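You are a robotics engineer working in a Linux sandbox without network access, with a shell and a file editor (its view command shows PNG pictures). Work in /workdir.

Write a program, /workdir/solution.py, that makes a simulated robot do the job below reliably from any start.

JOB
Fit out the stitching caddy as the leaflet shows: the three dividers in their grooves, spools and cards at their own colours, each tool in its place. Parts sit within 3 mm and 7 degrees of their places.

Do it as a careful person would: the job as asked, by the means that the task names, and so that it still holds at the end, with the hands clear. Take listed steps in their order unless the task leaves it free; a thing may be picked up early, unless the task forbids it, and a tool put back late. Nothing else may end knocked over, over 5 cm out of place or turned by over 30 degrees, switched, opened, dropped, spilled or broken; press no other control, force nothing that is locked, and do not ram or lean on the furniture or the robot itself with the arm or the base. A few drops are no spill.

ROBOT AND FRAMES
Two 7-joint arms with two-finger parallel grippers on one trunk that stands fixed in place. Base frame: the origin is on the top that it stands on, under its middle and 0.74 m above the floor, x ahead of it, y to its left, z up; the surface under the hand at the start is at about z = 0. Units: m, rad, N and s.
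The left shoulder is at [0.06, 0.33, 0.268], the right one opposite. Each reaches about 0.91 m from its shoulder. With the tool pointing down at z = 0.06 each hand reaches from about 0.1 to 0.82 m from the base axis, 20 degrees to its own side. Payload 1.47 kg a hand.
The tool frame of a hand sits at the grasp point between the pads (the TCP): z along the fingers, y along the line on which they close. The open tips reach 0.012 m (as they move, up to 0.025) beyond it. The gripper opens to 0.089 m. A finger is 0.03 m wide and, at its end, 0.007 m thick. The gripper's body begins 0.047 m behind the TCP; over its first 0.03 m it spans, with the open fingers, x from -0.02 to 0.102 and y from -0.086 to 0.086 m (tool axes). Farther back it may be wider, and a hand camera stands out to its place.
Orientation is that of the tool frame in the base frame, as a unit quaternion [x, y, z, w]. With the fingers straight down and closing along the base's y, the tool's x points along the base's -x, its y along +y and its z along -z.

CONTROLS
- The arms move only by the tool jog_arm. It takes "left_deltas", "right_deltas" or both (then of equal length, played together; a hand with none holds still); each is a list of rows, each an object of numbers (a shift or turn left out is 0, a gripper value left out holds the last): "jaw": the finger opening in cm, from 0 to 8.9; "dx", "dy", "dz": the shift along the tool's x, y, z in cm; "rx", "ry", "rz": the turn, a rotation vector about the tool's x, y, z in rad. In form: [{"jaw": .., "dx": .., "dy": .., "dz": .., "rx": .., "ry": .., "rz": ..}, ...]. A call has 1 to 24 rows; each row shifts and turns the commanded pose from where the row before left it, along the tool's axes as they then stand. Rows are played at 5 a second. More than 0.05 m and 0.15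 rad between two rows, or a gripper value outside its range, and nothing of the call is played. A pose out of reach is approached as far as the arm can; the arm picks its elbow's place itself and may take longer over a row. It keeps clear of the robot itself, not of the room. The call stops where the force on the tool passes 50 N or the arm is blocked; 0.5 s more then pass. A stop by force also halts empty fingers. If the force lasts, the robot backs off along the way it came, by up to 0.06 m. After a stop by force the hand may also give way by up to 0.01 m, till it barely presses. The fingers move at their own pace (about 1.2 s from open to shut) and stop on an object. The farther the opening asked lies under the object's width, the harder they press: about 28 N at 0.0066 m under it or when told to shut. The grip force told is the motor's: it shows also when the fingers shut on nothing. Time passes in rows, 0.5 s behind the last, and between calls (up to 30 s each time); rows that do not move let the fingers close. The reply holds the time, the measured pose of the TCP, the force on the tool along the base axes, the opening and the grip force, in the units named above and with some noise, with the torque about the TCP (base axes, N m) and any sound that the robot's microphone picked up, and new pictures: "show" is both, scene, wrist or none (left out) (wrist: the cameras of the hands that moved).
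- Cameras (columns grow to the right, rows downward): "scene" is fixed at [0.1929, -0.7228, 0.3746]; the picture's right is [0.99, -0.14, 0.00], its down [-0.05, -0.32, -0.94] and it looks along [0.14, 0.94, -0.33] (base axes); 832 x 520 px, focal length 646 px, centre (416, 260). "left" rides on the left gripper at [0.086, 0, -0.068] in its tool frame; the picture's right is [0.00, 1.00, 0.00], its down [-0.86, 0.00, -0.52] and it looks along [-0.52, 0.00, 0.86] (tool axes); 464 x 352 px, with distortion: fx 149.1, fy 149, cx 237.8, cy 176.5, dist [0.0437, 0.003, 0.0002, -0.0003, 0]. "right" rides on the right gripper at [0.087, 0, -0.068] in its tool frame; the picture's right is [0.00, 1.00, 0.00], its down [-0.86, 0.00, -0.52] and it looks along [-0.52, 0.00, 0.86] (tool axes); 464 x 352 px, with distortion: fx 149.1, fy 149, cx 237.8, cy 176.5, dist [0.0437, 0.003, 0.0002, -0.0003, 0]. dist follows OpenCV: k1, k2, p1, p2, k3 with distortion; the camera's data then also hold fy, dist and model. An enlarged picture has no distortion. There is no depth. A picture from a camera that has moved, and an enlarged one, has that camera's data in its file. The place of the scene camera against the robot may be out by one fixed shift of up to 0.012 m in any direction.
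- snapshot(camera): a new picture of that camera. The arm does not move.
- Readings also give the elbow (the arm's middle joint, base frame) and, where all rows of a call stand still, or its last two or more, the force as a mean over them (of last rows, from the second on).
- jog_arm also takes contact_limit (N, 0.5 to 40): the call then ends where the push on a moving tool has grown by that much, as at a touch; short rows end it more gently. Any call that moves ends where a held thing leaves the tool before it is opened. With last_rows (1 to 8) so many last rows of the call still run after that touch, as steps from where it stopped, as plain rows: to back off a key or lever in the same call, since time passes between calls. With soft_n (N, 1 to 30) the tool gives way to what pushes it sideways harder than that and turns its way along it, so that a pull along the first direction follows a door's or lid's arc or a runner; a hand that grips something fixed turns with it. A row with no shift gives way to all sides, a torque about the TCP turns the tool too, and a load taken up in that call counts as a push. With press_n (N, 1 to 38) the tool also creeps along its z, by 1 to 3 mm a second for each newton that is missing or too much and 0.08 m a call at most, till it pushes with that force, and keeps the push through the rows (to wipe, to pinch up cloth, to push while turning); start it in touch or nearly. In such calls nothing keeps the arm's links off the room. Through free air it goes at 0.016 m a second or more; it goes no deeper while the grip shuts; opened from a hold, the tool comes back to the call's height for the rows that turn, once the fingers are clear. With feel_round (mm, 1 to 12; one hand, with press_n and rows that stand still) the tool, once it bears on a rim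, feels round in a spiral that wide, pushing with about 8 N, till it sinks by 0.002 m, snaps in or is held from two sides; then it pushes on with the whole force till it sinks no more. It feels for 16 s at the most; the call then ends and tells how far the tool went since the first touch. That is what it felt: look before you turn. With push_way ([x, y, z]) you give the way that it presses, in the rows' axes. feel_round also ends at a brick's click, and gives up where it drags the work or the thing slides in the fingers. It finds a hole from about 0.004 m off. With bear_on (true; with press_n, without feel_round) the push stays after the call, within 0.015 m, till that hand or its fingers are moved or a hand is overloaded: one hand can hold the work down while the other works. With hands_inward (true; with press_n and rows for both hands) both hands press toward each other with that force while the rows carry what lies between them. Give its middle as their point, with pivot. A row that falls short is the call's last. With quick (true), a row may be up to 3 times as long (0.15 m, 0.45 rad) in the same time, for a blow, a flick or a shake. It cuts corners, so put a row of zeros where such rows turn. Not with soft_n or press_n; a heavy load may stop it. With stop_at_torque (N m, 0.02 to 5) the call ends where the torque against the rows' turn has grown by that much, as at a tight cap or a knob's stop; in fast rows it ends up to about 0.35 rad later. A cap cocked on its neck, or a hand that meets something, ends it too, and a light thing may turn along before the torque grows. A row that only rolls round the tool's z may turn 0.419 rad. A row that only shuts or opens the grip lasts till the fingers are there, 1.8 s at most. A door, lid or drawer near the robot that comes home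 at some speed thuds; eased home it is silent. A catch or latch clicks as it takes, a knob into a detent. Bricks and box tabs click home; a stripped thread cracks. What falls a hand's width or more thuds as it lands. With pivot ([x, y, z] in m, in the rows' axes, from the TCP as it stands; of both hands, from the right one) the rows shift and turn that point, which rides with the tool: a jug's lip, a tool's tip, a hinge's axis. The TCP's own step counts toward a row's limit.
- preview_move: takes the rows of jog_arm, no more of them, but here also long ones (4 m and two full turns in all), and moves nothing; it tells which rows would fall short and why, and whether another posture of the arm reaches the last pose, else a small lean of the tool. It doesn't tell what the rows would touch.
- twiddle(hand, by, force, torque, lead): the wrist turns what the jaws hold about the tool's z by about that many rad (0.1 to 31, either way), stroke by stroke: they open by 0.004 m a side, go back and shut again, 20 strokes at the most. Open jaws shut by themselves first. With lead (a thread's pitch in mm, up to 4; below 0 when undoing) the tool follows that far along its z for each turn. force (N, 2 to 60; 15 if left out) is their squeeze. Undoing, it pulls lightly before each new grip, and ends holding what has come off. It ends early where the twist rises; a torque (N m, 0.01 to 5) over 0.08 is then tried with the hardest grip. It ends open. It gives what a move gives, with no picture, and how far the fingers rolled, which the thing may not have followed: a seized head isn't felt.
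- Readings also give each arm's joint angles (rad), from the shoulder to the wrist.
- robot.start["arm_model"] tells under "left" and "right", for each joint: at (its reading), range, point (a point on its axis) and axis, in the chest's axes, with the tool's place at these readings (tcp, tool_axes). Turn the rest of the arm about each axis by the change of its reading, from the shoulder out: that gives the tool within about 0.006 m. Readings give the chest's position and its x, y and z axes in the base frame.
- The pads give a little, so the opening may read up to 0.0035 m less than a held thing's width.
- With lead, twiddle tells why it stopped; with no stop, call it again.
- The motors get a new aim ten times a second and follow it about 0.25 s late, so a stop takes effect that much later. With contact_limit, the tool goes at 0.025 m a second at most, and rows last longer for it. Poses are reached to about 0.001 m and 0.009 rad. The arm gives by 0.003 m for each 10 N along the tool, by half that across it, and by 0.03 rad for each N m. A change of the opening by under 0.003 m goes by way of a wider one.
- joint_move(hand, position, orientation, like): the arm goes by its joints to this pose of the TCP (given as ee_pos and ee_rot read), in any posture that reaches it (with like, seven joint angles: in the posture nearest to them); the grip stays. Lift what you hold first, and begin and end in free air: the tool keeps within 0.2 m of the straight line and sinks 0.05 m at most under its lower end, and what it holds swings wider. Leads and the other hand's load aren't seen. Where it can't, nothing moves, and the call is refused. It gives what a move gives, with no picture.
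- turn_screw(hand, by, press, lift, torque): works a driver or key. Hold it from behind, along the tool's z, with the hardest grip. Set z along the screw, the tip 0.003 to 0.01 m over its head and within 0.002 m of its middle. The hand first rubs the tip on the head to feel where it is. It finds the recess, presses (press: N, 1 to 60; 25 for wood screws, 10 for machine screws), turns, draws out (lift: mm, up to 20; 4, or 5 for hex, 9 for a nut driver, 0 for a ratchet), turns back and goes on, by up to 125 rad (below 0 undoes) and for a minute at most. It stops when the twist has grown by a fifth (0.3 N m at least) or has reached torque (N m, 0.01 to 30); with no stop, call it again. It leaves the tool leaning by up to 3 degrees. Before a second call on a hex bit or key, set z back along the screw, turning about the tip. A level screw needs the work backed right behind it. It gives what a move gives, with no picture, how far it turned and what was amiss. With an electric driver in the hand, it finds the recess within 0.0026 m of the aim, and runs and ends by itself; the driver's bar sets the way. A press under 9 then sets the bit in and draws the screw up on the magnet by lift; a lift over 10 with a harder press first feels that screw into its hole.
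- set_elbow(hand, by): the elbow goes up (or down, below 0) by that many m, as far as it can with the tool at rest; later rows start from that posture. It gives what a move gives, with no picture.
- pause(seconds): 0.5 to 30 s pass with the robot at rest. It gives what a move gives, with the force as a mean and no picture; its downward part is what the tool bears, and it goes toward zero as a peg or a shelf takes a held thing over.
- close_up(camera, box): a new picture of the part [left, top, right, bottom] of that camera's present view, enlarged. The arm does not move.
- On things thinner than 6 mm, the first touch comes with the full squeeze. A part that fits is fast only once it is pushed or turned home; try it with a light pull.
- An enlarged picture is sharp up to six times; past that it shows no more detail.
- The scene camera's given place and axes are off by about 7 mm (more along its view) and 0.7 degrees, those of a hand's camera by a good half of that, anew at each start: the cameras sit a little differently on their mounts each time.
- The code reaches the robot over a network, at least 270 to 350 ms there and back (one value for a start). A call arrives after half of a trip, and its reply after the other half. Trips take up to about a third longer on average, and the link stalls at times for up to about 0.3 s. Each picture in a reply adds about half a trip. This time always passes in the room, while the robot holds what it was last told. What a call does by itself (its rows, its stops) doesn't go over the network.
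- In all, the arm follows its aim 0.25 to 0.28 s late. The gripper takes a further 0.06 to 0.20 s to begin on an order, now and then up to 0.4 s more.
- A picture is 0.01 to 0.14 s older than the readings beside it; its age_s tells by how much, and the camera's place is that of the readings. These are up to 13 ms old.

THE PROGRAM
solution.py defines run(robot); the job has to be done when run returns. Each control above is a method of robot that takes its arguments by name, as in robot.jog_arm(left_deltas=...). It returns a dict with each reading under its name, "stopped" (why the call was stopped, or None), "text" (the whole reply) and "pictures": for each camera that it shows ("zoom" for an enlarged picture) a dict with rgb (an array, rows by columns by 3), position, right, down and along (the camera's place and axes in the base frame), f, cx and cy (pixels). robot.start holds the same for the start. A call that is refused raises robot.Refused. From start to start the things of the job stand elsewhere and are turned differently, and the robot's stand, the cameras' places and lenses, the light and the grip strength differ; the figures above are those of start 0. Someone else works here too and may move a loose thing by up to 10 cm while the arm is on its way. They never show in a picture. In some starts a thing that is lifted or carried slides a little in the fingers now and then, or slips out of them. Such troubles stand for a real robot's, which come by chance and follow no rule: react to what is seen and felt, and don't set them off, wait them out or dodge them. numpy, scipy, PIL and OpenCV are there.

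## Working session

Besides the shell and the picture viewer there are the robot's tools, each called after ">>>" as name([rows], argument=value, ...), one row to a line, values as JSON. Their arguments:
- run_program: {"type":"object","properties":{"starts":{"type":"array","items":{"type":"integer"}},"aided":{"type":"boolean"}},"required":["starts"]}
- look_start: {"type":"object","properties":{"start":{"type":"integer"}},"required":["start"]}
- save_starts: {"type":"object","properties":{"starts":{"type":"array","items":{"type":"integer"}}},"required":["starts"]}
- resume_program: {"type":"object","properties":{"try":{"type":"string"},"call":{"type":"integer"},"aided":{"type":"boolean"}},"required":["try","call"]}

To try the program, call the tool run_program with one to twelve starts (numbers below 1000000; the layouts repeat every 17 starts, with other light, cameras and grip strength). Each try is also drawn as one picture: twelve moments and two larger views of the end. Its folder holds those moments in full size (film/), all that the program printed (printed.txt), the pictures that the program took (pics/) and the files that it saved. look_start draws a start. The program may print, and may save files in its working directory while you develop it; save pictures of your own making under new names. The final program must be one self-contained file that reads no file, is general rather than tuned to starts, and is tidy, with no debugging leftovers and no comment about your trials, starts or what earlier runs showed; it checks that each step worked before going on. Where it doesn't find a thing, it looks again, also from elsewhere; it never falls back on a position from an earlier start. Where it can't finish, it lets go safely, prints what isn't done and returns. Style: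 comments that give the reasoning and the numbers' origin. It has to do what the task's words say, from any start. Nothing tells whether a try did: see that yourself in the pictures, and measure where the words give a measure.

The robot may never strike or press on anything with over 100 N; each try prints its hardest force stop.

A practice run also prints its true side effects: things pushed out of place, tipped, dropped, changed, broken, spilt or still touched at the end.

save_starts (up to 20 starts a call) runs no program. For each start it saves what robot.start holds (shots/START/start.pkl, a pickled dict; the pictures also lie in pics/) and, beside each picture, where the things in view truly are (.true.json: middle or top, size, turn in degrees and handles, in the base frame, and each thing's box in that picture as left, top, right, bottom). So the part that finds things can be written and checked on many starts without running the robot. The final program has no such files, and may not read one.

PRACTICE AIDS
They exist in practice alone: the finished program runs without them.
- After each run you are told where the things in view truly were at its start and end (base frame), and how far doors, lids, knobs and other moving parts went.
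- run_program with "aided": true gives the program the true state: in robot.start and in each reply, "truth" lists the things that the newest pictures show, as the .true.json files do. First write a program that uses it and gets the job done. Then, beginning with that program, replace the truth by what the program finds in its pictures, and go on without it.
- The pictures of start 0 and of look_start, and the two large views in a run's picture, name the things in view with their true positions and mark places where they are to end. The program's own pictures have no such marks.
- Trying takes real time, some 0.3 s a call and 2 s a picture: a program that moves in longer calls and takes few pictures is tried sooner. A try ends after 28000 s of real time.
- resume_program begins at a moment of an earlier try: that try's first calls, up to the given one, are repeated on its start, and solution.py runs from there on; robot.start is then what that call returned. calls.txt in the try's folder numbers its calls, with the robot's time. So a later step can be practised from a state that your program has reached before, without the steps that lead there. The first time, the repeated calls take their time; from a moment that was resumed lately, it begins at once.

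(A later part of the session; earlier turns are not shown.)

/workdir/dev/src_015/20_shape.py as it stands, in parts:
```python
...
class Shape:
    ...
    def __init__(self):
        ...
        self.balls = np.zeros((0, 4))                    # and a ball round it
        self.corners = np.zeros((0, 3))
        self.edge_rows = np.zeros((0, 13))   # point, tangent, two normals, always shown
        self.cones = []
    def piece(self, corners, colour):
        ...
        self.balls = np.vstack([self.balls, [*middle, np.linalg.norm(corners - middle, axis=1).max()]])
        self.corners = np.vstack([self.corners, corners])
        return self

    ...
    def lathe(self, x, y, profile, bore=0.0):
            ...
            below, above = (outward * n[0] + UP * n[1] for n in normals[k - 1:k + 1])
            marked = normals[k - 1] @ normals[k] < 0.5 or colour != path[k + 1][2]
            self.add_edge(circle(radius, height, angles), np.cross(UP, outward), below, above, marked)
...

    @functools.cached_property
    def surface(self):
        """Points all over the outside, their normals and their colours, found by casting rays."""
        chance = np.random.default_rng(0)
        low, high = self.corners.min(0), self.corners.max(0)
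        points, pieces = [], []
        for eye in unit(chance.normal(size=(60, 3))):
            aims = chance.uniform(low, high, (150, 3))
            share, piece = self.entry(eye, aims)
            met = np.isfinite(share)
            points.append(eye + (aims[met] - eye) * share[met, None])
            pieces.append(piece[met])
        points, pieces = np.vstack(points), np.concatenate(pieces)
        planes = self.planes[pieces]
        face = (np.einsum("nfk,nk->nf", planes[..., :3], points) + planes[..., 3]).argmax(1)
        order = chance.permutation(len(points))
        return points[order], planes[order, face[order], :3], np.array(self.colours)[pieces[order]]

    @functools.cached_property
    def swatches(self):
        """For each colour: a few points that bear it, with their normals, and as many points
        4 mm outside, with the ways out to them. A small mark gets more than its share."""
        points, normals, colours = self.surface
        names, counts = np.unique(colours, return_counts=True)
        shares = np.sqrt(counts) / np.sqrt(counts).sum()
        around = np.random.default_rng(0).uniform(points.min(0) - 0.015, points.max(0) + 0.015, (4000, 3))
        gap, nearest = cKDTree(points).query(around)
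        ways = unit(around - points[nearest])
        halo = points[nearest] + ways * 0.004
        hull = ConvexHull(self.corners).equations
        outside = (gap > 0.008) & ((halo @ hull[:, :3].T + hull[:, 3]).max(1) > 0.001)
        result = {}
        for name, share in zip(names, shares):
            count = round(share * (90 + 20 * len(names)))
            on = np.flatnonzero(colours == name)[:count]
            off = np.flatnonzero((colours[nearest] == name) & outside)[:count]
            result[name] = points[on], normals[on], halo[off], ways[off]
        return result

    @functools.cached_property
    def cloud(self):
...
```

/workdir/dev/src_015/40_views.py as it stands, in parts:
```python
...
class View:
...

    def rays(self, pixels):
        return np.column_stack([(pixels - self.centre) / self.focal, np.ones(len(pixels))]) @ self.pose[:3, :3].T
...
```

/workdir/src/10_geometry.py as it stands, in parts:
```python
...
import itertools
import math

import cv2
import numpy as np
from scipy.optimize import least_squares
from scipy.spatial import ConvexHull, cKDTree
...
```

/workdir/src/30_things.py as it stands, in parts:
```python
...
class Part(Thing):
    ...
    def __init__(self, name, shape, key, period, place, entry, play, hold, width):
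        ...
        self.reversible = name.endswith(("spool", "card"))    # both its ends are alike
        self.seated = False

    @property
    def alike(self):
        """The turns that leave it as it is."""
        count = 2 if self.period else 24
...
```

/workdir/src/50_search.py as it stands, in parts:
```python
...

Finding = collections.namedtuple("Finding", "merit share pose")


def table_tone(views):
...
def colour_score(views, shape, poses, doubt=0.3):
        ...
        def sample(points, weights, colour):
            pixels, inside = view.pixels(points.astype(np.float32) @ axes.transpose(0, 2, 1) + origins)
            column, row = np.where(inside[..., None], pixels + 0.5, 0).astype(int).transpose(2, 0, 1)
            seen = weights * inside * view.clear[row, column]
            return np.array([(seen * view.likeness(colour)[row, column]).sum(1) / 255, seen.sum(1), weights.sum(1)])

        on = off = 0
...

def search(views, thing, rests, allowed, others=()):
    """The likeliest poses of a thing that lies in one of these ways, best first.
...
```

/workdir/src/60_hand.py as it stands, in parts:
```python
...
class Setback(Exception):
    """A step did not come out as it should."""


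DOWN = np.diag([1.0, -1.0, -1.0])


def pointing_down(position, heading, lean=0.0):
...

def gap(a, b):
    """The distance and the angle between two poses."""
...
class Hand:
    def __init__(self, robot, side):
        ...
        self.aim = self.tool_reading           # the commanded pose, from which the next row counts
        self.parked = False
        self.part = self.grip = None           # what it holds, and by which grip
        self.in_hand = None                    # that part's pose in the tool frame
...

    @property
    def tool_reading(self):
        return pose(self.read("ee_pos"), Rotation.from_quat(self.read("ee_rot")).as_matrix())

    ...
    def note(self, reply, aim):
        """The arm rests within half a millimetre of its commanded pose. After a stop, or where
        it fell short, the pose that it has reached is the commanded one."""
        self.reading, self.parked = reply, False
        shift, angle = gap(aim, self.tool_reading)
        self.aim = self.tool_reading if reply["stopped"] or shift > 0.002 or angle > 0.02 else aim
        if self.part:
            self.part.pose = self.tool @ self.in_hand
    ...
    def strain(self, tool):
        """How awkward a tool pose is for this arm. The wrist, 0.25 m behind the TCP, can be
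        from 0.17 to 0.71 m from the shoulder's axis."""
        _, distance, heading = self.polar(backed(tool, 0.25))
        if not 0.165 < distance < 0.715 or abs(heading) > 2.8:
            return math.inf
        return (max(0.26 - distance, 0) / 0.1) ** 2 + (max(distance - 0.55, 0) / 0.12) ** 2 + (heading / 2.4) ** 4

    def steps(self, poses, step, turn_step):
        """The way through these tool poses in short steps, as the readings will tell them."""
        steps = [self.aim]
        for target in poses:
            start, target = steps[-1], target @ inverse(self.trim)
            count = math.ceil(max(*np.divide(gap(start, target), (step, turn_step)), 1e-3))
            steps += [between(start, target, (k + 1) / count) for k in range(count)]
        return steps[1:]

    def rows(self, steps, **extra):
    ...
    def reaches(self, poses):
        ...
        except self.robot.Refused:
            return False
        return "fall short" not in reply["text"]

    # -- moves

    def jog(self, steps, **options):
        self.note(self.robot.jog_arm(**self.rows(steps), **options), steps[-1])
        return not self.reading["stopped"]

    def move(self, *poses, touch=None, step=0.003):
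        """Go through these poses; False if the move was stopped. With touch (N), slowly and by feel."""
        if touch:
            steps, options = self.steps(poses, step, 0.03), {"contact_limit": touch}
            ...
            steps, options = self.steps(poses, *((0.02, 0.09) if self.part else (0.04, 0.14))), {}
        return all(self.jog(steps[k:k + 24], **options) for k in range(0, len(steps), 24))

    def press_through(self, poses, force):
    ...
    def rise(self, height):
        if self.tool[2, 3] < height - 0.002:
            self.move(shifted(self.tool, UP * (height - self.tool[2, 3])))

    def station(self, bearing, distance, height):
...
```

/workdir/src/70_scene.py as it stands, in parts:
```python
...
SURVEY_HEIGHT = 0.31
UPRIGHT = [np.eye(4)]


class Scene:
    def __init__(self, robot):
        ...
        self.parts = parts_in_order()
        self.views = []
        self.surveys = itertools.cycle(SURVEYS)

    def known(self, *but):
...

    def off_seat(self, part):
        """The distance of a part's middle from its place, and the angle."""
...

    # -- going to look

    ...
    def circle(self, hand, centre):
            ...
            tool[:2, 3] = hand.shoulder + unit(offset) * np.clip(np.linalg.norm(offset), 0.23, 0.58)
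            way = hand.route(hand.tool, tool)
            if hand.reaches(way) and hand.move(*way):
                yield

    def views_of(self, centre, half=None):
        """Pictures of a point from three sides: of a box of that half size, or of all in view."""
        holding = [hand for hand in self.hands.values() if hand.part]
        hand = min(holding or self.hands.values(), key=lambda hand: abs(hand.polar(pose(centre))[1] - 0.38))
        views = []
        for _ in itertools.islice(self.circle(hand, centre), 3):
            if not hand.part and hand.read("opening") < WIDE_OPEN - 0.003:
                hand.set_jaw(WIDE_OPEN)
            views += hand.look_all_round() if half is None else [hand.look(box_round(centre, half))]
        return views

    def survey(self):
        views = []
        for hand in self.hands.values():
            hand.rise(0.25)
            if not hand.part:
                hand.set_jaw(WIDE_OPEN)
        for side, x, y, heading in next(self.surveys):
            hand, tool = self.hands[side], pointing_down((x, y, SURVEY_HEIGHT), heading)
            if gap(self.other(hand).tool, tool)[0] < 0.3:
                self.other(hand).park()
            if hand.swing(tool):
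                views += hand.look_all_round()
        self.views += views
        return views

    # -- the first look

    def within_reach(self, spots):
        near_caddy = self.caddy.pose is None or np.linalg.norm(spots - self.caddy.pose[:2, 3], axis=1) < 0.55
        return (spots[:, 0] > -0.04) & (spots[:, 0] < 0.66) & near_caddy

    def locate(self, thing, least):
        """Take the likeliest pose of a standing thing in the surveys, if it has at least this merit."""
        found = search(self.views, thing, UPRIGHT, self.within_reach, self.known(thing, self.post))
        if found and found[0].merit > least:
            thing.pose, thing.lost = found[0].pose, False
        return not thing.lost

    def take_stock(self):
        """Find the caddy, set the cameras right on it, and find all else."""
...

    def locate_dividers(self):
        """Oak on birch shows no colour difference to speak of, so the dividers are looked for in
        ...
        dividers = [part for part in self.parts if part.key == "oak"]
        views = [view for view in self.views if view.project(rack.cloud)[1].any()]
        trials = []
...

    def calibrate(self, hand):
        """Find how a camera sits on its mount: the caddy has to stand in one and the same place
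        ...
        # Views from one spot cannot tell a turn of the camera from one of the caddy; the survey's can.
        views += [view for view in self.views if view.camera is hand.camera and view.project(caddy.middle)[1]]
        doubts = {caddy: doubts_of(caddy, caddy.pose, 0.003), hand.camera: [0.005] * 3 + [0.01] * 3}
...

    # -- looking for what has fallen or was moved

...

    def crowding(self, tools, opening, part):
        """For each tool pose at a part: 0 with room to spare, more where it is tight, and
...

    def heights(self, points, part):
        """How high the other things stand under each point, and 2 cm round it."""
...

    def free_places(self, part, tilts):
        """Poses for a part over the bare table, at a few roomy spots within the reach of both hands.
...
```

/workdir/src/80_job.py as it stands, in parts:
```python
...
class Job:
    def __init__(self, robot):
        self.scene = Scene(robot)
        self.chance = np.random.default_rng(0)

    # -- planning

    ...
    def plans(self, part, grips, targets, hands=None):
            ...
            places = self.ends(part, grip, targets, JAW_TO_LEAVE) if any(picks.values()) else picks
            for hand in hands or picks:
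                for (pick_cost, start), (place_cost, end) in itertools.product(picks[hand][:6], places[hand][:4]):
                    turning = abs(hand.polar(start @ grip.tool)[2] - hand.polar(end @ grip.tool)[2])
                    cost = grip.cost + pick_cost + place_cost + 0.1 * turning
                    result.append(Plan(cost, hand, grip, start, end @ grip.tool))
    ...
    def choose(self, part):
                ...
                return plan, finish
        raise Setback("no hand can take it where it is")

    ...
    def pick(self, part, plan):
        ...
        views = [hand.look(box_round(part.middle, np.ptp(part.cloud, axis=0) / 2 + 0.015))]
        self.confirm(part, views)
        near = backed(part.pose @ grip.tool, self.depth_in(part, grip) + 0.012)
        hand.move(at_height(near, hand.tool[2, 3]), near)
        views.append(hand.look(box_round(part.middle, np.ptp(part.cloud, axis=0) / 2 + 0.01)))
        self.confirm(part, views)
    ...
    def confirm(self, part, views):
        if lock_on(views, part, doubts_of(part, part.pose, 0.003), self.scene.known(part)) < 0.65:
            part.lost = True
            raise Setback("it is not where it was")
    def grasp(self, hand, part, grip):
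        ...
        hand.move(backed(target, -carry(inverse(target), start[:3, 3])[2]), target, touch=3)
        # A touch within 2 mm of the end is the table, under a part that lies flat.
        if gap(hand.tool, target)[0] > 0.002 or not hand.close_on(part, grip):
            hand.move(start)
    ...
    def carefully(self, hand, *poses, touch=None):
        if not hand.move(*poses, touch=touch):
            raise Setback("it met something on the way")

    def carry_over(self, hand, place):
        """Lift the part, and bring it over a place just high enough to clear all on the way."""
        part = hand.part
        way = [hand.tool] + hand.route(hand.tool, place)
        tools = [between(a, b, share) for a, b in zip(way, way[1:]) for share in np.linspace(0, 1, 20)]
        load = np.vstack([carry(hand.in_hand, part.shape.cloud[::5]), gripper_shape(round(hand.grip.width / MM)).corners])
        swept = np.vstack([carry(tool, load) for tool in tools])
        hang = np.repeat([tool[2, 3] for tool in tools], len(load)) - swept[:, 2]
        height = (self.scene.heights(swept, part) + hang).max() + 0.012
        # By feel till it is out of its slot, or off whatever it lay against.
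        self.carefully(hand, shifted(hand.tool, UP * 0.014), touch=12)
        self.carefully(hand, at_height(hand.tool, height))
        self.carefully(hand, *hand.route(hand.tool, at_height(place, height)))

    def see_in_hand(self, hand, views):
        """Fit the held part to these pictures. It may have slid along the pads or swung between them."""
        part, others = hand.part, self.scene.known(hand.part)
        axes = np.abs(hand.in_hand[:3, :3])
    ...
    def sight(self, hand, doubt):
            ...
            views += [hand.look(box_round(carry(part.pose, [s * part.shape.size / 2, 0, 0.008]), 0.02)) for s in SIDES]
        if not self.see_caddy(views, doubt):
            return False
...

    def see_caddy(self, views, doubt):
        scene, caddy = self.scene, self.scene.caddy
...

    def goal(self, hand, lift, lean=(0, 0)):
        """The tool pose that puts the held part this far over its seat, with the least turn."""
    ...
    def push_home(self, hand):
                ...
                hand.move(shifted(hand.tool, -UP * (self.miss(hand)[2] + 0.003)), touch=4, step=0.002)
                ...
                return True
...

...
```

```bash
cd /workdir && cp -r src dev/src_016 && cd dev && python3 - <<'E'
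from ed import *
# ---- shapes
edit('src/20_shape.py',
('''        self.corners = np.zeros((0, 3))
''','''        self.hulls = []                                  # and its corners
'''),
('''        self.corners = np.vstack([self.corners, corners])
''','''        self.hulls.append(corners)
'''),
('normals[k - 1] @ normals[k] < 0.5 or','normals[k - 1] @ normals[k] < 0.65 or'),
('''    @property
    def middle(self):
        return (self.corners''','''    @functools.cached_property
    def corners(self):
        return np.vstack(self.hulls)

    @functools.cached_property
    def middle(self):
        return (self.corners'''),
('''    @property
    def size(self):''','''    @functools.cached_property
    def size(self):'''))

# ---- views
swap('src/40_views.py','''    @functools.cached_property
    def clear(self):''','''    def rays(self''','''    @functools.cached_property
    def depth(self):
        """How far the sight through each pixel is free: not at all where the hand's own fingers are."""
        mask = np.ones(self.rgb.shape[:2], np.float32)
        for corners in self.fingers.shape.hulls:
            pixels = self.project(carry(self.fingers.pose, corners))[0]
            cv2.fillConvexPoly(mask, cv2.convexHull(pixels.round().astype(np.int32)), 0)
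        return 10 * cv2.erode(mask, np.ones((5, 5), np.uint8))

    @functools.cached_property
    def explained(self):
        """From 0 to 1: how far a pixel shows nothing new."""
        return self.likeness("table")

    def likeness(self, colour):
        """From 0 to 1: how like that colour each pixel is."""
        red, blue, light = cv2.split(self.tone - self.camera.table)
        mean_red, mean_blue, mean_light = COLOURS[colour]
        strength, hue = math.hypot(mean_red, mean_blue), math.atan2(mean_blue, mean_red)
        # Shade and sheen change how strong a colour looks by a quarter, but hardly its hue.
        along = (red * math.cos(hue) + blue * math.sin(hue) - strength) / (0.018 + 0.22 * strength)
        across = (blue * math.cos(hue) - red * math.sin(hue)) / (0.018 + 0.06 * strength)
        off = along ** 2 + across ** 2 + ((light - mean_light) / 0.4) ** 2
        return 1 / (1 + (off / 4) ** 2)

    def evidence(self, colour):
        """From 0 to 255: how far each pixel shows something new of that colour."""
        if colour not in self.maps:
            self.maps[colour] = (255 * self.likeness(colour) * (1 - self.explained)).astype(np.uint8)
        return self.maps[colour]

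    def expect(self, things):
        """Allow for known things: for what they hide, and for their colours, which parts share."""
        rows, columns = np.mgrid[1:self.size[1]:3, 1:self.size[0]:3]
        rays, eye = self.rays(np.column_stack([columns.ravel(), rows.ravel()])), self.pose[:3, 3]
        depth, colours = np.full(len(rays), 10, np.float32), np.full(len(rays), "table", object)
        for thing in things:
            into = inverse(thing.pose)
            near = np.flatnonzero(np.linalg.norm(np.cross(unit(rays), thing.middle - eye), axis=1) < 0.7 * thing.shape.size)
            share, piece = thing.shape.entry(carry(into, eye), carry(into, eye + rays[near]))
            met = share < depth[near]
            depth[near[met]], colours[near[met]] = share[met], np.array(thing.shape.colours)[piece[met]]

        def spread(values):
            coarse = cv2.dilate(values.reshape(rows.shape).astype(np.float32), np.ones((3, 3), np.uint8))
            return cv2.resize(coarse, tuple(self.size), interpolation=cv2.INTER_NEAREST)

        self.depth, self.maps = np.minimum(self.depth, spread(depth) + 0.003), {}
        for colour in set(colours):
            self.explained = np.maximum(self.explained, self.likeness(colour) * spread(colours == colour))

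    def sample(self, local, colour):
        """For points in the camera's frame: the evidence of a colour there, and which are in sight."""
        pixels, inside = self.pixels(local)
        column, row = np.moveaxis(np.where(inside[..., None], pixels + 0.5, 0).astype(int), -1, 0)
        return self.evidence(colour)[row, column] / 255, inside & (local[..., 2] < self.depth[row, column])

''')

# ---- search
edit('src/50_search.py',
('''            pixels, inside = view.pixels(points.astype(np.float32) @ axes.transpose(0, 2, 1) + origins)
            column, row = np.where(inside[..., None], pixels + 0.5, 0).astype(int).transpose(2, 0, 1)
            seen = weights * inside * view.clear[row, column]
            return np.array([(seen * view.likeness(colour)[row, column]).sum(1) / 255, seen.sum(1), weights.sum(1)])
''','''            evidence, seen = view.sample(points.astype(np.float32) @ axes.transpose(0, 2, 1) + origins, colour)
            return np.array([(weights * seen * evidence).sum(1), (weights * seen).sum(1), weights.sum(1)])
'''))
swap('src/50_search.py','def search(',None,'''def assess(views, thing, start, doubt, others, tries=1):
    """What the pictures make of the guess that a thing has this pose."""
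    trial = Body(thing.shape, start)
    near = [view for view in views if view.project(carry(start, thing.shape.corners))[1].any()]
    share = lock_on(near, trial, doubt, others, tries) if near else 0
    return Finding(share * colour_score(views, thing.shape, trial.pose[None])[0], share, trial.pose)


def grid_step(thing):
    return max(thing.shape.size / 25, 0.004)


def likeliest(views, thing, poses, others, count):
    """Of many rough poses, the few that suit the colours best; then their edges have to fit as well."""
    shape, chance, found = thing.shape, np.random.default_rng(0), []
    if not len(poses):
        return found
    scores = np.concatenate([colour_score(views, shape, poses[k:k + 3000]) for k in range(0, len(poses), 3000)])
    middles = poses[:, :3, :3] @ shape.middle + poses[:, :3, 3]
    while len(found) < count and scores.max() > 0.07:
        best = scores.argmax()
        agreement = (poses[:, :3, :3] * poses[best, :3, :3]).sum(1)
        alike = (agreement[:, 2] > 0.9) & ((np.abs(agreement[:, 1]) > 0.9) | (thing.period == 0))
        scores[alike & (np.linalg.norm(middles - middles[best], axis=1) < min(shape.size / 2, 0.03))] = 0
        doubt = doubts_of(thing, poses[best], grid_step(thing))
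        found.append(assess(views, thing, polish(views, shape, poses[best], doubt, chance), doubt, others))
    return found


def yaws_for(thing, period):
    """Turns about the vertical, in steps that move a thing's ends by 12 mm at most."""
    count = max(1, round(period / min(0.35, 0.025 / thing.shape.size)))
    return turn(np.outer(np.arange(count) * period / count, UP))


def standing_poses(views, thing, allowed):
    """Rough poses of a thing that stands on the table: each patch of its key colour, at every turn."""
    key, cell, spots = thing.shape.swatches[thing.key][0].mean(0), grid_step(thing), []
    for view in views:
        rows, columns = np.nonzero((view.evidence(thing.key)[::3, ::3] > 150) & (view.depth[::3, ::3] > 0))
        rays, eye = view.rays(np.column_stack([columns, rows]) * 3.0), view.pose[:3, 3]
        rays = rays[rays[:, 2] < -0.3]
        spots.append(eye + rays * (key[2] - eye[2]) / rays[:, 2:])
    spots = np.unique(np.round(np.vstack(spots)[:, :2] / cell), axis=0) * cell
    turned = np.array([pose(-axes @ key * (1, 1, 0), axes) for axes in yaws_for(thing, thing.period)])
    poses = np.tile(turned, (np.count_nonzero(allowed(spots)), 1, 1, 1))
    poses[..., :2, 3] += spots[allowed(spots), None]
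    return poses.reshape(-1, 4, 4)


class Relief:
    """How high things stand over each 2 mm square of the table."""

    CELL, COUNT = 0.002, 1400

    def __init__(self, things, margin=0.0):
        heights = np.zeros((self.COUNT, self.COUNT), np.float32)
        hulls = [carry(thing.pose, hull) for thing in things for hull in thing.shape.hulls]
        for hull in sorted(hulls, key=lambda hull: hull[:, 2].max()):
            cv2.fillConvexPoly(heights, cv2.convexHull(self.cells(hull) + self.COUNT // 2), hull[:, 2].max())
        self.heights = cv2.dilate(heights, np.ones((2 * round(margin / self.CELL) + 1,) * 2, np.uint8)).ravel()

    def cells(self, points):
        return np.round(points[..., :2] / self.CELL).astype(np.int32)

    def index(self, points):
        return self.cells(points) @ np.array([1, self.COUNT], np.int32)

    def at(self, index):
        return self.heights.take(index + (self.COUNT + 1) * (self.COUNT // 2), mode="clip")


def fallen_poses(views, part, allowed, relief):
    """Rough poses of a part that has come to rest anyhow, on the table or on other things."""
    shape, cell = part.shape, grid_step(part)
    # Over which spots does something of its key colour show, from all sides?
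    spots = np.mgrid[-0.1:0.7:cell, -0.9:0.9:cell].reshape(2, -1).T
    spots = spots[allowed(spots)]
    points = np.array([np.column_stack([spots, np.full(len(spots), z)]) for z in np.arange(0.004, 0.07, 0.008)])
    votes, count = 0, 0.7
    for view in views:
        evidence, seen = view.sample(carry(inverse(view.pose), points), part.key)
        votes, count = votes + evidence * seen, count + seen
    votes = (votes / count).max(0)
    spots = spots[[k for k in np.argsort(-votes)[:250] if votes[k] > 0.15]]
    # There it is lowered, at every turn and tilt, till it touches. It can rest only
    # where no tilt near by lets its middle sink lower.
    rolls = np.arange(7 if part.reversible else 13) * math.pi / 12
    pitches = np.arange(-4, 5) * min(0.26, 0.016 / shape.size) if part.period else [0]
    tilts = np.array([[turn([0, pitch, 0]) @ turn([roll, 0, 0]) for roll in rolls] for pitch in pitches])
    turns = yaws_for(part, 2 * math.pi)[:, None, None] @ tilts
    key = shape.swatches[part.key][0].mean(0)
    probes = (shape.cloud[::len(shape.cloud) // 110] - key) @ turns.swapaxes(-1, -2)
    offsets, hang, poses = relief.index(probes), probes[..., 2].astype(np.float32), [np.zeros((0, 4, 4))]
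    for spot in spots:
        height = (relief.at(relief.index(spot) + offsets) - hang).max(-1)
        level = height + (turns @ (shape.middle - key))[..., 2]
        rests = (level <= minimum_filter(level, (1, 3, 3), mode="nearest")) & (height < 0.08)
        found = np.tile(np.eye(4), (np.count_nonzero(rests), 1, 1))
        found[:, :3, :3] = turns[rests]
        found[:, :3, 3] = (*spot, 0) + np.outer(height[rests], UP) - turns[rests] @ key
        poses.append(found)
    return np.vstack(poses)
''')
edit('src/10_geometry.py',('from scipy.optimize','from scipy.ndimage import minimum_filter\nfrom scipy.optimize'))

# ---- hand
edit('src/60_hand.py',
('''        """The arm rests within half a millimetre of its commanded pose. After a stop, or where
        it fell short, the pose that it has reached is the commanded one."""
        self.reading, self.parked = reply, False
        shift, angle = gap(aim, self.tool_reading)
        self.aim = self.tool_reading if reply["stopped"] or shift > 0.002 or angle > 0.02 else aim
''','''        """The arm rests within a millimetre or two of its commanded pose. After a stop, or where
        it fell short, the pose that it has reached is the commanded one."""
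        self.reading, self.parked = reply, False
        self.arrived = not reply["stopped"] and np.less(gap(aim, self.tool_reading), (0.003, 0.025)).all()
        self.aim = aim if self.arrived else self.tool_reading
'''),
('''        self.parked = False
        self.part''','''        self.arrived, self.parked = True, False
        self.part'''),
('''        from 0.17 to 0.71 m from the shoulder's axis."""''','''        from 0.2 m (the elbow fully folded) to 0.71 m from the shoulder's axis."""'''),
('0.165 < distance','0.205 < distance'),('max(0.26 - distance, 0) / 0.1)','max(0.28 - distance, 0) / 0.08)'),
('''        return not self.reading["stopped"]

    def move(self, *poses, touch=None, step=0.003):
        """Go through these poses; False if the move was stopped. With touch (N), slowly and by feel."""
''','''        return self.arrived

    def move(self, *poses, touch=None, step=0.003):
        """Go through these poses; False if the arm did not get there. With touch (N), slowly and
        by feel. Two rows at rest end each call, so that the readings are those of a settled arm."""
'''),
('''        return all(self.jog(steps[k:k + 24], **options) for k in range(0, len(steps), 24))
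''','''        calls = [steps[k:k + 22] for k in range(0, len(steps), 22)]
        return all(self.jog(call + call[-1:] * 2, **options) for call in calls)
'''),
('''            return False
        return not self.reading["stopped"]

    def rise''','''            return False
        return not self.reading["stopped"]

    def rise'''))
E
grep -n "clear\|likeness" ../src/*.py | grep -v '"""\|#'
```

```text
../src/40_views.py:62:        return self.likeness("table")
../src/40_views.py:64:    def likeness(self, colour):
../src/40_views.py:78:            self.maps[colour] = (255 * self.likeness(colour) * (1 - self.explained)).astype(np.uint8)
../src/40_views.py:99:            self.explained = np.maximum(self.explained, self.likeness(colour) * spread(colours == colour))
../src/70_scene.py:233:            mask = (view.likeness("table") > 90).astype(np.uint8)
../src/70_scene.py:237:            view.open_sight = cv2.morphologyEx(mask, cv2.MORPH_CLOSE, np.ones((7, 7), np.uint8)) & view.clear
```

```bash
cd /workdir/dev && python3 - <<'E'
from ed import *
edit('src/30_things.py',
('''        self.seated = False
''','''        self.seated = False
        self.stood = None     # its pose before it was last picked up
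        # How far it may be off, or lean, in a slot or on a peg.
        self.snug = np.array([MM, MM, MM, 0.06, 2 * MM / shape.size, MM / shape.size * (period > 0)])
'''))
edit('src/50_search.py',
('''def assess(''','''def edges_met(views, thing, others):
    """The plain share of a thing's edges that the pictures show just where it is thought to be."""
    return fit(views, [thing], {thing: np.zeros(6)}, [0.7], others)


def assess('''))
edit('src/60_hand.py',
('''def gap(a, b):''','''def in_steps(poses, step, turn_step):
    """The way through these poses in short steps, without the first pose."""
    steps = []
    for a, b in zip(poses, poses[1:]):
        count = math.ceil(max(*np.divide(gap(a, b), (step, turn_step)), 1e-3))
        steps += [between(a, b, (k + 1) / count) for k in range(count)]
    return steps


def gap(a, b):'''),
('''        steps = [self.aim]
        for target in poses:
            start, target = steps[-1], target @ inverse(self.trim)
            count = math.ceil(max(*np.divide(gap(start, target), (step, turn_step)), 1e-3))
            steps += [between(start, target, (k + 1) / count) for k in range(count)]
        return steps[1:]
''','''        return in_steps([self.aim] + [tool @ inverse(self.trim) for tool in poses], step, turn_step)
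'''),
('''        if self.tool[2, 3] < height - 0.002:
            self.move(shifted(self.tool, UP * (height - self.tool[2, 3])))
''','''        for _ in range(2):    # the first move after a slip is stopped at once
            if self.tool[2, 3] < height - 0.004:
                self.move(at_height(self.tool, height))
'''),
('''    """A step did not come out as it should."""
''','''    """A step did not come out as it should."""


class Impasse(Setback):
    """To try again at once would not help."""
'''))
edit('src/70_scene.py',
('''UPRIGHT = [np.eye(4)]
''','''FARTHEST_VIEW = 0.48  # the leaflets lean back from about this far ahead
'''),
('''        self.views = []
        self.surveys = itertools.cycle(SURVEYS)
''','''        self.free_air = np.zeros((100, 200, 30), bool)    # in cubes of 1 cm
'''),
('''            way = hand.route(hand.tool, tool)
            if hand.reaches(way) and hand.move(*way):
''','''            tool[0, 3] = min(tool[0, 3], FARTHEST_VIEW)
            way = hand.route(hand.tool, tool)
            if self.crowding(way, WIDE_OPEN, hand.part).max() < math.inf and hand.reaches(way) and hand.move(*way):
'''))
swap('src/70_scene.py','    def views_of(','    def locate_dividers','''    def views_of(self, centre, half=None):
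        """Pictures of a point from three sides: of a box of that half size, or of all in view."""
        hands = sorted(self.hands.values(), key=lambda hand: hand.polar(pose(centre))[1])
        views = []
        for hand in [hand for hand in hands if hand.part] or hands:
            for _ in itertools.islice(self.circle(hand, centre), 3):
                if not hand.part and hand.read("opening") < WIDE_OPEN - 0.003:
                    hand.set_jaw(WIDE_OPEN)
                views += hand.look_all_round() if half is None else [hand.look(box_round(centre, half))]
            if len(views) > 1:
                break
        return views

    def survey(self, stations):
        views = []
        for hand in self.hands.values():
            hand.rise(0.25)
            if not hand.part:
                hand.set_jaw(WIDE_OPEN)
        for side, x, y, heading in stations:
            hand, tool = self.hands[side], pointing_down((x, y, SURVEY_HEIGHT), heading)
            if gap(self.other(hand).tool, tool)[0] < 0.3:
                self.other(hand).park()
            if hand.swing(tool):
                views += hand.look_all_round()
        return views

    # -- the first look

    def within_reach(self, spots):
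        near_caddy = self.caddy.pose is None or np.linalg.norm(spots - self.caddy.pose[:2, 3], axis=1) < 0.55
        return (spots[:, 0] > -0.04) & (spots[:, 0] < 0.66) & near_caddy

    def locate(self, thing, views, least):
        """Take the likeliest pose of a thing that stands on the table, if it has at least this merit."""
        poses = standing_poses(views, thing, self.within_reach)
        found = max(likeliest(views, thing, poses, self.known(thing, self.post), 5), key=merit_of, default=None)
        if found and found.merit > least:
            thing.pose, thing.lost = found.pose, False
        return not thing.lost

    def take_stock(self):
        """Find the caddy, set the cameras right on it, and find all else."""
        views = []
        for stations in SURVEYS:
            views += self.survey(stations)
            for hand in self.hands.values():
                hand.camera.table = table_tone([view for view in views if view.camera is hand.camera] or views)
            if self.locate(self.caddy, views, 0.06):
                break
        else:
            raise Impasse("the caddy is nowhere to be seen")
        for hand in sorted(self.hands.values(), key=lambda hand: hand.polar(self.caddy.pose)[1]):
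            self.calibrate(hand, views)
        self.locate(self.card_rack, views, 0.3)
        if self.locate(self.divider_rack, views, 0.3):
            self.locate_dividers(views)
        for part in self.parts:
            if part.key != "oak":
                self.locate(part, views, 0.12)
        self.map_free_air(views)

''')
edit('src/70_scene.py',
('def locate_dividers(self):','def locate_dividers(self, views):'),
('views = [view for view in self.views if view.project(rack.cloud)','views = [view for view in views if view.project(rack.cloud)'),
('def calibrate(self, hand):','def calibrate(self, hand, survey):'),
('for view in self.views if view.camera is hand.camera and','for view in survey if view.camera is hand.camera and'))
swap('src/70_scene.py','    # -- looking for what has fallen','    def crowding','''    # -- seeing things in their places

    def see_caddy(self, views, doubt):
        """Fit the caddy to these pictures; False if it is not there."""
        caddy, before = self.caddy, self.caddy.pose
        caddy.lost = lock_on(views, caddy, doubts_of(caddy, before, doubt), self.known(caddy)) < 0.55
        if caddy.lost:
            caddy.pose = before
        self.update_seated()
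        return not caddy.lost

    def views_of_caddy(self):
        return self.views_of(self.caddy.middle, np.ptp(self.caddy.cloud, axis=0) / 2 + 0.01)

    def in_place(self, part):
        """The job allows 3 mm and 7 degrees."""
        seat = self.seat(part)
        angle = min(gap(seat, part.pose @ spin)[1] if part.period else tilt_of(part.pose @ spin) for spin in part.alike)
        return np.linalg.norm(part.middle - carry(seat, part.shape.middle)) < 0.003 and angle < math.radians(7)

    def sits(self, part, views):
        """Whether these pictures show a part in its place."""
        part.pose = self.seat(part)
        part.seated = lock_on(views, part, part.snug, self.known(part), tries=8) > 0.62 and self.in_place(part)
        part.lost = not part.seated
        return part.seated

    # -- looking for what has fallen or was moved

    def find_caddy(self):
        """Look closely where the caddy stood, and then wherever a survey shows it."""
        surveys = iter(SURVEYS)
        while not self.see_caddy(self.views_of_caddy(), 0.008):
            if not any(self.locate(self.caddy, self.survey(stations), 0.04) for stations in surveys):
                raise Impasse("the caddy is nowhere to be seen")
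            self.update_seated()

    def find_again(self, part):
        """Look round where a part was last seen, then into the caddy, and then all over the table."""
        centres = [thing.middle for thing in (part, self.caddy) if thing.pose is not None]
        looks = itertools.chain(map(self.views_of, centres), map(self.survey, SURVEYS))
        if not any(self.pin_down(part, views) for views in looks):
            raise Impasse("it is nowhere to be seen")

    def findings(self, part, views, allowed):
        """Where these pictures may show a part, the likeliest first. It may also have dropped into
        its place, or back into the slot that it came from."""
        others = self.known(part, self.post)
        for view in views:
            view.expect(others)
        found = likeliest(views, part, fallen_poses(views, part, allowed, Relief(others)), others, 6)
        for guess in (self.seat(part), part.stood):
            if guess is not None and allowed(guess[None, :2, 3])[0]:
                found.append(assess(views, part, guess, part.snug, others, tries=8))
        return sorted(found, key=merit_of, reverse=True)

    def pin_down(self, part, views):
        """Go to the likeliest spots in these pictures, till a close look shows the part."""
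        reach, tried = part.shape.size / 2 + 0.015, []
        for rough in self.findings(part, views, self.within_reach):
            centre = carry(rough.pose, part.shape.middle)
            if rough.merit > 0.03 and len(tried) < 3 and all(math.dist(centre, spot) > 0.03 for spot in tried):
                tried.append(centre)
                close = self.views_of(centre, (reach, reach, 0.02))
                for found in self.findings(part, close, lambda spots: np.linalg.norm(spots - centre[:2], axis=1) < reach):
                    if found.share > 0.68 and found.merit > 0.06:
                        part.pose, part.lost = found.pose, False
                        return True
        return False

    # -- room

    AIR_CORNER = np.array([-0.2, -1.0, 0.002])

    def map_free_air(self, views):
        """Air is free where some sight runs on through it to the bare table or to a known thing."""
        points = self.AIR_CORNER + np.moveaxis(np.indices(self.free_air.shape), 0, -1) * 0.01
        for view in views:
            mask = (view.likeness("table") > 0.35).astype(np.uint8)
            for thing in self.known(self.post):
                pixels = view.project(carry(thing.pose, thing.shape.corners))[0]
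                cv2.fillConvexPoly(mask, cv2.convexHull(pixels.round().astype(np.int32)), 1)
            mask = cv2.morphologyEx(mask, cv2.MORPH_CLOSE, np.ones((7, 7), np.uint8)) * view.depth > 0
            pixels, inside = view.project(points)
            self.free_air[inside] |= mask[tuple(pixels[inside].astype(int).T[::-1])]

    def unseen(self, points):
        """Which points were not seen to be in free air: the leaflets and the things of other jobs
        may be there."""
        cubes = np.clip(np.round((points - self.AIR_CORNER) / 0.01), 0, np.subtract(self.free_air.shape, 1))
        return ~self.free_air[tuple(np.moveaxis(cubes.astype(int), -1, 0))]

''')
swap('src/70_scene.py','    def off_seat(','    # -- going to look','')
swap('src/70_scene.py','    def heights(','    def free_places','')
edit('src/50_search.py',('''"merit share pose")
''','''"merit share pose")
merit_of = operator.attrgetter("merit")
'''))
edit('src/10_geometry.py',('import math\n','import math\nimport operator\n'),('import minimum_filter','import maximum_filter, minimum_filter'))

# ---- job
edit('src/80_job.py',
('''        self.chance = np.random.default_rng(0)
''','''        self.chance = np.random.default_rng(0)
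        self.unrest = 0       # after setbacks, chance has this much say in the choice of hand and grip
'''),
('''            for hand in hands or picks:
''','''            for hand in hands or picks:
                whim = self.chance.uniform(0, self.unrest)
'''),
('cost = grip.cost + pick_cost + place_cost + 0.1 * turning','cost = grip.cost + pick_cost + place_cost + 0.1 * turning + whim'),
('raise Setback("no hand can take it where it is")','raise Impasse("no hand can take it where it is")'),
('''        hand.move(at_height(near, hand.tool[2, 3]), near)
''','''        self.carefully(hand, at_height(near, hand.tool[2, 3]))
        self.carefully(hand, near, touch=8)
'''),
('''        self.confirm(part, views)
        self.grasp(hand, part, grip)
''','''        self.confirm(part, views)
        part.stood = part.pose
        self.grasp(hand, part, grip)
'''),
('''        if lock_on(views, part, doubts_of(part, part.pose, 0.003), self.scene.known(part)) < 0.65:
''','''        """Fit a part to all these pictures. The last one tells whether it is still there."""
        others = self.scene.known(part)
        lock_on(views, part, doubts_of(part, part.pose, 0.003), others)
        if edges_met(views[-1:], part, others) < 0.5:
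'''),
('''        if gap(hand.tool, target)[0] > 0.002 or not''','''        if carry(inverse(target), hand.tool[:3, 3])[2] < -0.0025 or not'''),
('A touch within 2 mm of the end','A touch just before the end'),
('''            raise Setback("it met something on the way")''','''            raise Setback("the hand did not get through")'''))
swap('src/80_job.py','    def carry_over(','    def see_in_hand','''    def carry_over(self, hand, place):
        """Lift the part and bring it over a place, just clear of all on the way: should it slip,
        it does not fall far. Where the table was not seen, something 5 cm high may stand."""
        part, scene = hand.part, self.scene
        tools = np.array([hand.tool] + in_steps([hand.tool] + hand.route(hand.tool, place), 0.019, 0.085))
        load = np.vstack([carry(hand.in_hand, part.shape.cloud[::5]), gripper_shape(round(hand.grip.width / MM)).corners])
        swept = np.array([carry(tool, load) for tool in tools])
        relief = Relief(scene.known(part, scene.post), margin=0.016)
        ground = np.maximum(relief.at(relief.index(swept)), 0.05 * scene.unseen(swept * (1, 1, 0)))
        needed = maximum_filter(tools[:, 2, 3] + (ground - swept[..., 2]).max(1) + CLEARANCE, 3)
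        # Once up and once down: it does not dip between two high things.
        heights = np.minimum(np.maximum.accumulate(needed), np.maximum.accumulate(needed[::-1])[::-1])
        # By feel till it is out of its slot, or off whatever it lay against.
        self.carefully(hand, shifted(hand.tool, UP * CLEARANCE), touch=12)
        self.carefully(hand, *map(at_height, tools, heights))

''')
edit('src/80_job.py',('''HOVER = ''','''CLEARANCE = 0.014     # a carried part passes this high over other things
HOVER = '''),
('if not self.see_caddy(views, doubt):','if not self.scene.see_caddy(views, doubt):'),
('return self.see_caddy(views, 0.002) and lock_on(','return scene.see_caddy(views, 0.002) and lock_on('),
('''            if self.miss(hand)[2] < 0.002:
''','''            if self.miss(hand)[2] < 0.3 * hand.part.entry:
'''),
('scene.find_again(scene.caddy)','scene.find_caddy()'))
swap('src/80_job.py','    def see_caddy(','    def goal(','')
swap('src/80_job.py','    def in_place(','def run(robot)','''    def check(self, hand, part):
        """Look at the part just set in, from a little aside, so that a flat one shows its face."""
        scene = self.scene
        hand.move(min((hand.tool @ pose((0, s * 0.04, 0)) for s in SIDES), key=hand.strain))
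        part.pose = scene.seat(part)
        views = [hand.look(np.vstack([part.cloud, box_round(part.pose[:3, 3], (0.04, 0.04, 0))]))]
        if not (scene.see_caddy(views, 0.002) and scene.sits(part, views)):
            part.lost = True
            raise Setback("it is not seen to sit in its place")

    def inspect(self):
        """Look the whole caddy over: a part may have been knocked or moved since it was set in."""
        scene = self.scene
        if not scene.see_caddy(views := scene.views_of_caddy(), 0.003):
            scene.find_caddy()
            views = scene.views_of_caddy()
        for part in scene.parts:
            if part.seated:
                scene.sits(part, views)

    # -- the whole

    def advance(self, part):
        """Bring a part into its place, or at least to where that is easier."""
        scene = self.scene
        if scene.caddy.lost:
            scene.find_caddy()
        if part.lost:
            scene.find_again(part)
        part.seated = scene.in_place(part)
        if not part.seated:
            plan, finish = self.choose(part)
            self.pick(part, plan)
            finish(plan.hand, plan.place)

    def regroup(self):
        """After a setback: both hands empty and clear of the table."""
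        for hand in self.scene.hands.values():
            try:
                if hand.part:
                    self.scene.other(hand).park()
                    places = self.scene.free_places(hand.part, (0, -math.pi / 2, math.pi / 2))
                    self.set_down(hand, self.place_for(hand, places))
            except Setback:
                if hand.part:
                    hand.part.lost = True
                    hand.move(shifted(hand.tool, -UP * hand.part.cloud[:, 2].min()), touch=3)
                    self.let_go(hand, JAW_TO_TAKE)
            if hand.read("gripper_force") > 5:    # shut after a slip: a corner may still be pinched
                hand.release(JAW_TO_LEAVE)
            hand.rise(TRAVEL)

    def fit_in(self, part):
        for attempt in range(8):
            self.unrest = max(attempt - 2, 0) * 1.5
            try:
                self.advance(part)
            except Setback as setback:
                print(f"{part.name}: {setback}")
                self.regroup()
                if isinstance(setback, Impasse):
                    part.lost = True
                    return
            if part.seated:
                return

    def run(self):
        """The handle divider locks the short ones and is in the way of the hands, so it goes in
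        only when all else has been seen in its place."""
        self.scene.take_stock()
        *others, handle = self.scene.parts
        for _ in range(5):
            due = [part for part in others if not part.seated] or [handle] * (not handle.seated)
            if not due:
                return
            for part in due:
                self.fit_in(part)
            self.inspect()

    def finish(self):
        self.regroup()
        for hand in self.scene.hands.values():
            hand.park()
        left = [part.name for part in self.scene.parts if not part.seated]
        print("not done: " + ", ".join(left) if left else "all parts are in their places")


''')
swap('src/80_job.py','def run(robot)',None,'''def run(robot):
    job = Job(robot)
    try:
        job.run()
    except Setback as setback:
        print(setback)
    job.finish()
''')
E
cd /workdir; sed -n '/def set_in/,/def check/p' src/80_job.py
```

```text
    def set_in(self, hand, place):
        part, scene = hand.part, self.scene
        self.carry_over(hand, place)
        for _ in range(4):
            if self.sight(hand, 0.003):
                hover = self.goal(hand, part.entry + HOVER)
                hand.move(at_height(hover, hand.tool[2, 3]), hover, touch=4)
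            if scene.caddy.lost or not self.sight(hand, 0.001):
                scene.find_caddy()
                self.carry_over(hand, self.place_for(hand, self.seats(part)))
                continue
            self.line_up(hand)
            if self.push_home(hand):
                self.let_go(hand, JAW_TO_LEAVE)
                return self.check(hand, part)
            hand.move(shifted(hand.tool, UP * (part.entry + 0.012 - self.miss(hand)[2])), touch=12)
        raise Setback("it does not go in")

    # -- checking

    def check(self, hand, part):
```

```bash
cd /workdir; ls; ls src dev; wc -l src/*.py dev/hooks.py; cat dev/build.sh; free -m; nproc
```

```text
dev
pics
runs
shots
solution.py
src
start0
dev:
S.pkl
a.png
b.png
ba1.py
base0.py
build.sh
c.png
caddy.pkl
caddy2.pkl
cal.pkl
cal1.py
cal2.py
collect.py
colours.pkl
d.png
ed.py
exp_entry.py
exp_lat.py
exp_near.py
fitdims.py
hooks.py
lib.py
m2.py
m3.py
m4.py
m5.py
m_caddy.py
m_caddy2.py
mont.py
mont0.png
mont1.png
mont2.png
mont3.png
mount0.pkl
ov.py
replay.py
solution_010.py
src_015
src_016
stat1.py
stat2.py
stat3.py
stat4.py
sumlog.py
t2.py
t3.py
t4.py
t_held.py
t_lat.py
t_mom.py
t_plan.py
t_plan2.py
t_resid.py
t_sc.py
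t_search.py
t_shape.py
t_trim.py
t_truth.py
truth.pkl
v1.py
v2.py

src:
10_geometry.py
20_shape.py
30_things.py
35_gripper.py
40_views.py
50_search.py
60_hand.py
70_scene.py
75_grips.py
80_job.py
    74 src/10_geometry.py
   227 src/20_shape.py
   172 src/30_things.py
    33 src/35_gripper.py
   211 src/40_views.py
   201 src/50_search.py
   241 src/60_hand.py
   299 src/70_scene.py
    52 src/75_grips.py
   411 src/80_job.py
    79 dev/hooks.py
  2000 total
#!/bin/bash
cd /workdir
if [ "$1" = final ]; then cat src/*.py > solution.py; else cat src/*.py dev/hooks.py > solution.py; fi
python3 -m pyflakes solution.py 2>/dev/null; python3 -m py_compile solution.py && wc -l solution.py; rm -rf __pycache__
               total        used        free      shared  buff/cache   available
Mem:            3987         257        3828          13          50        3729
Swap:              0           0           0
2
```

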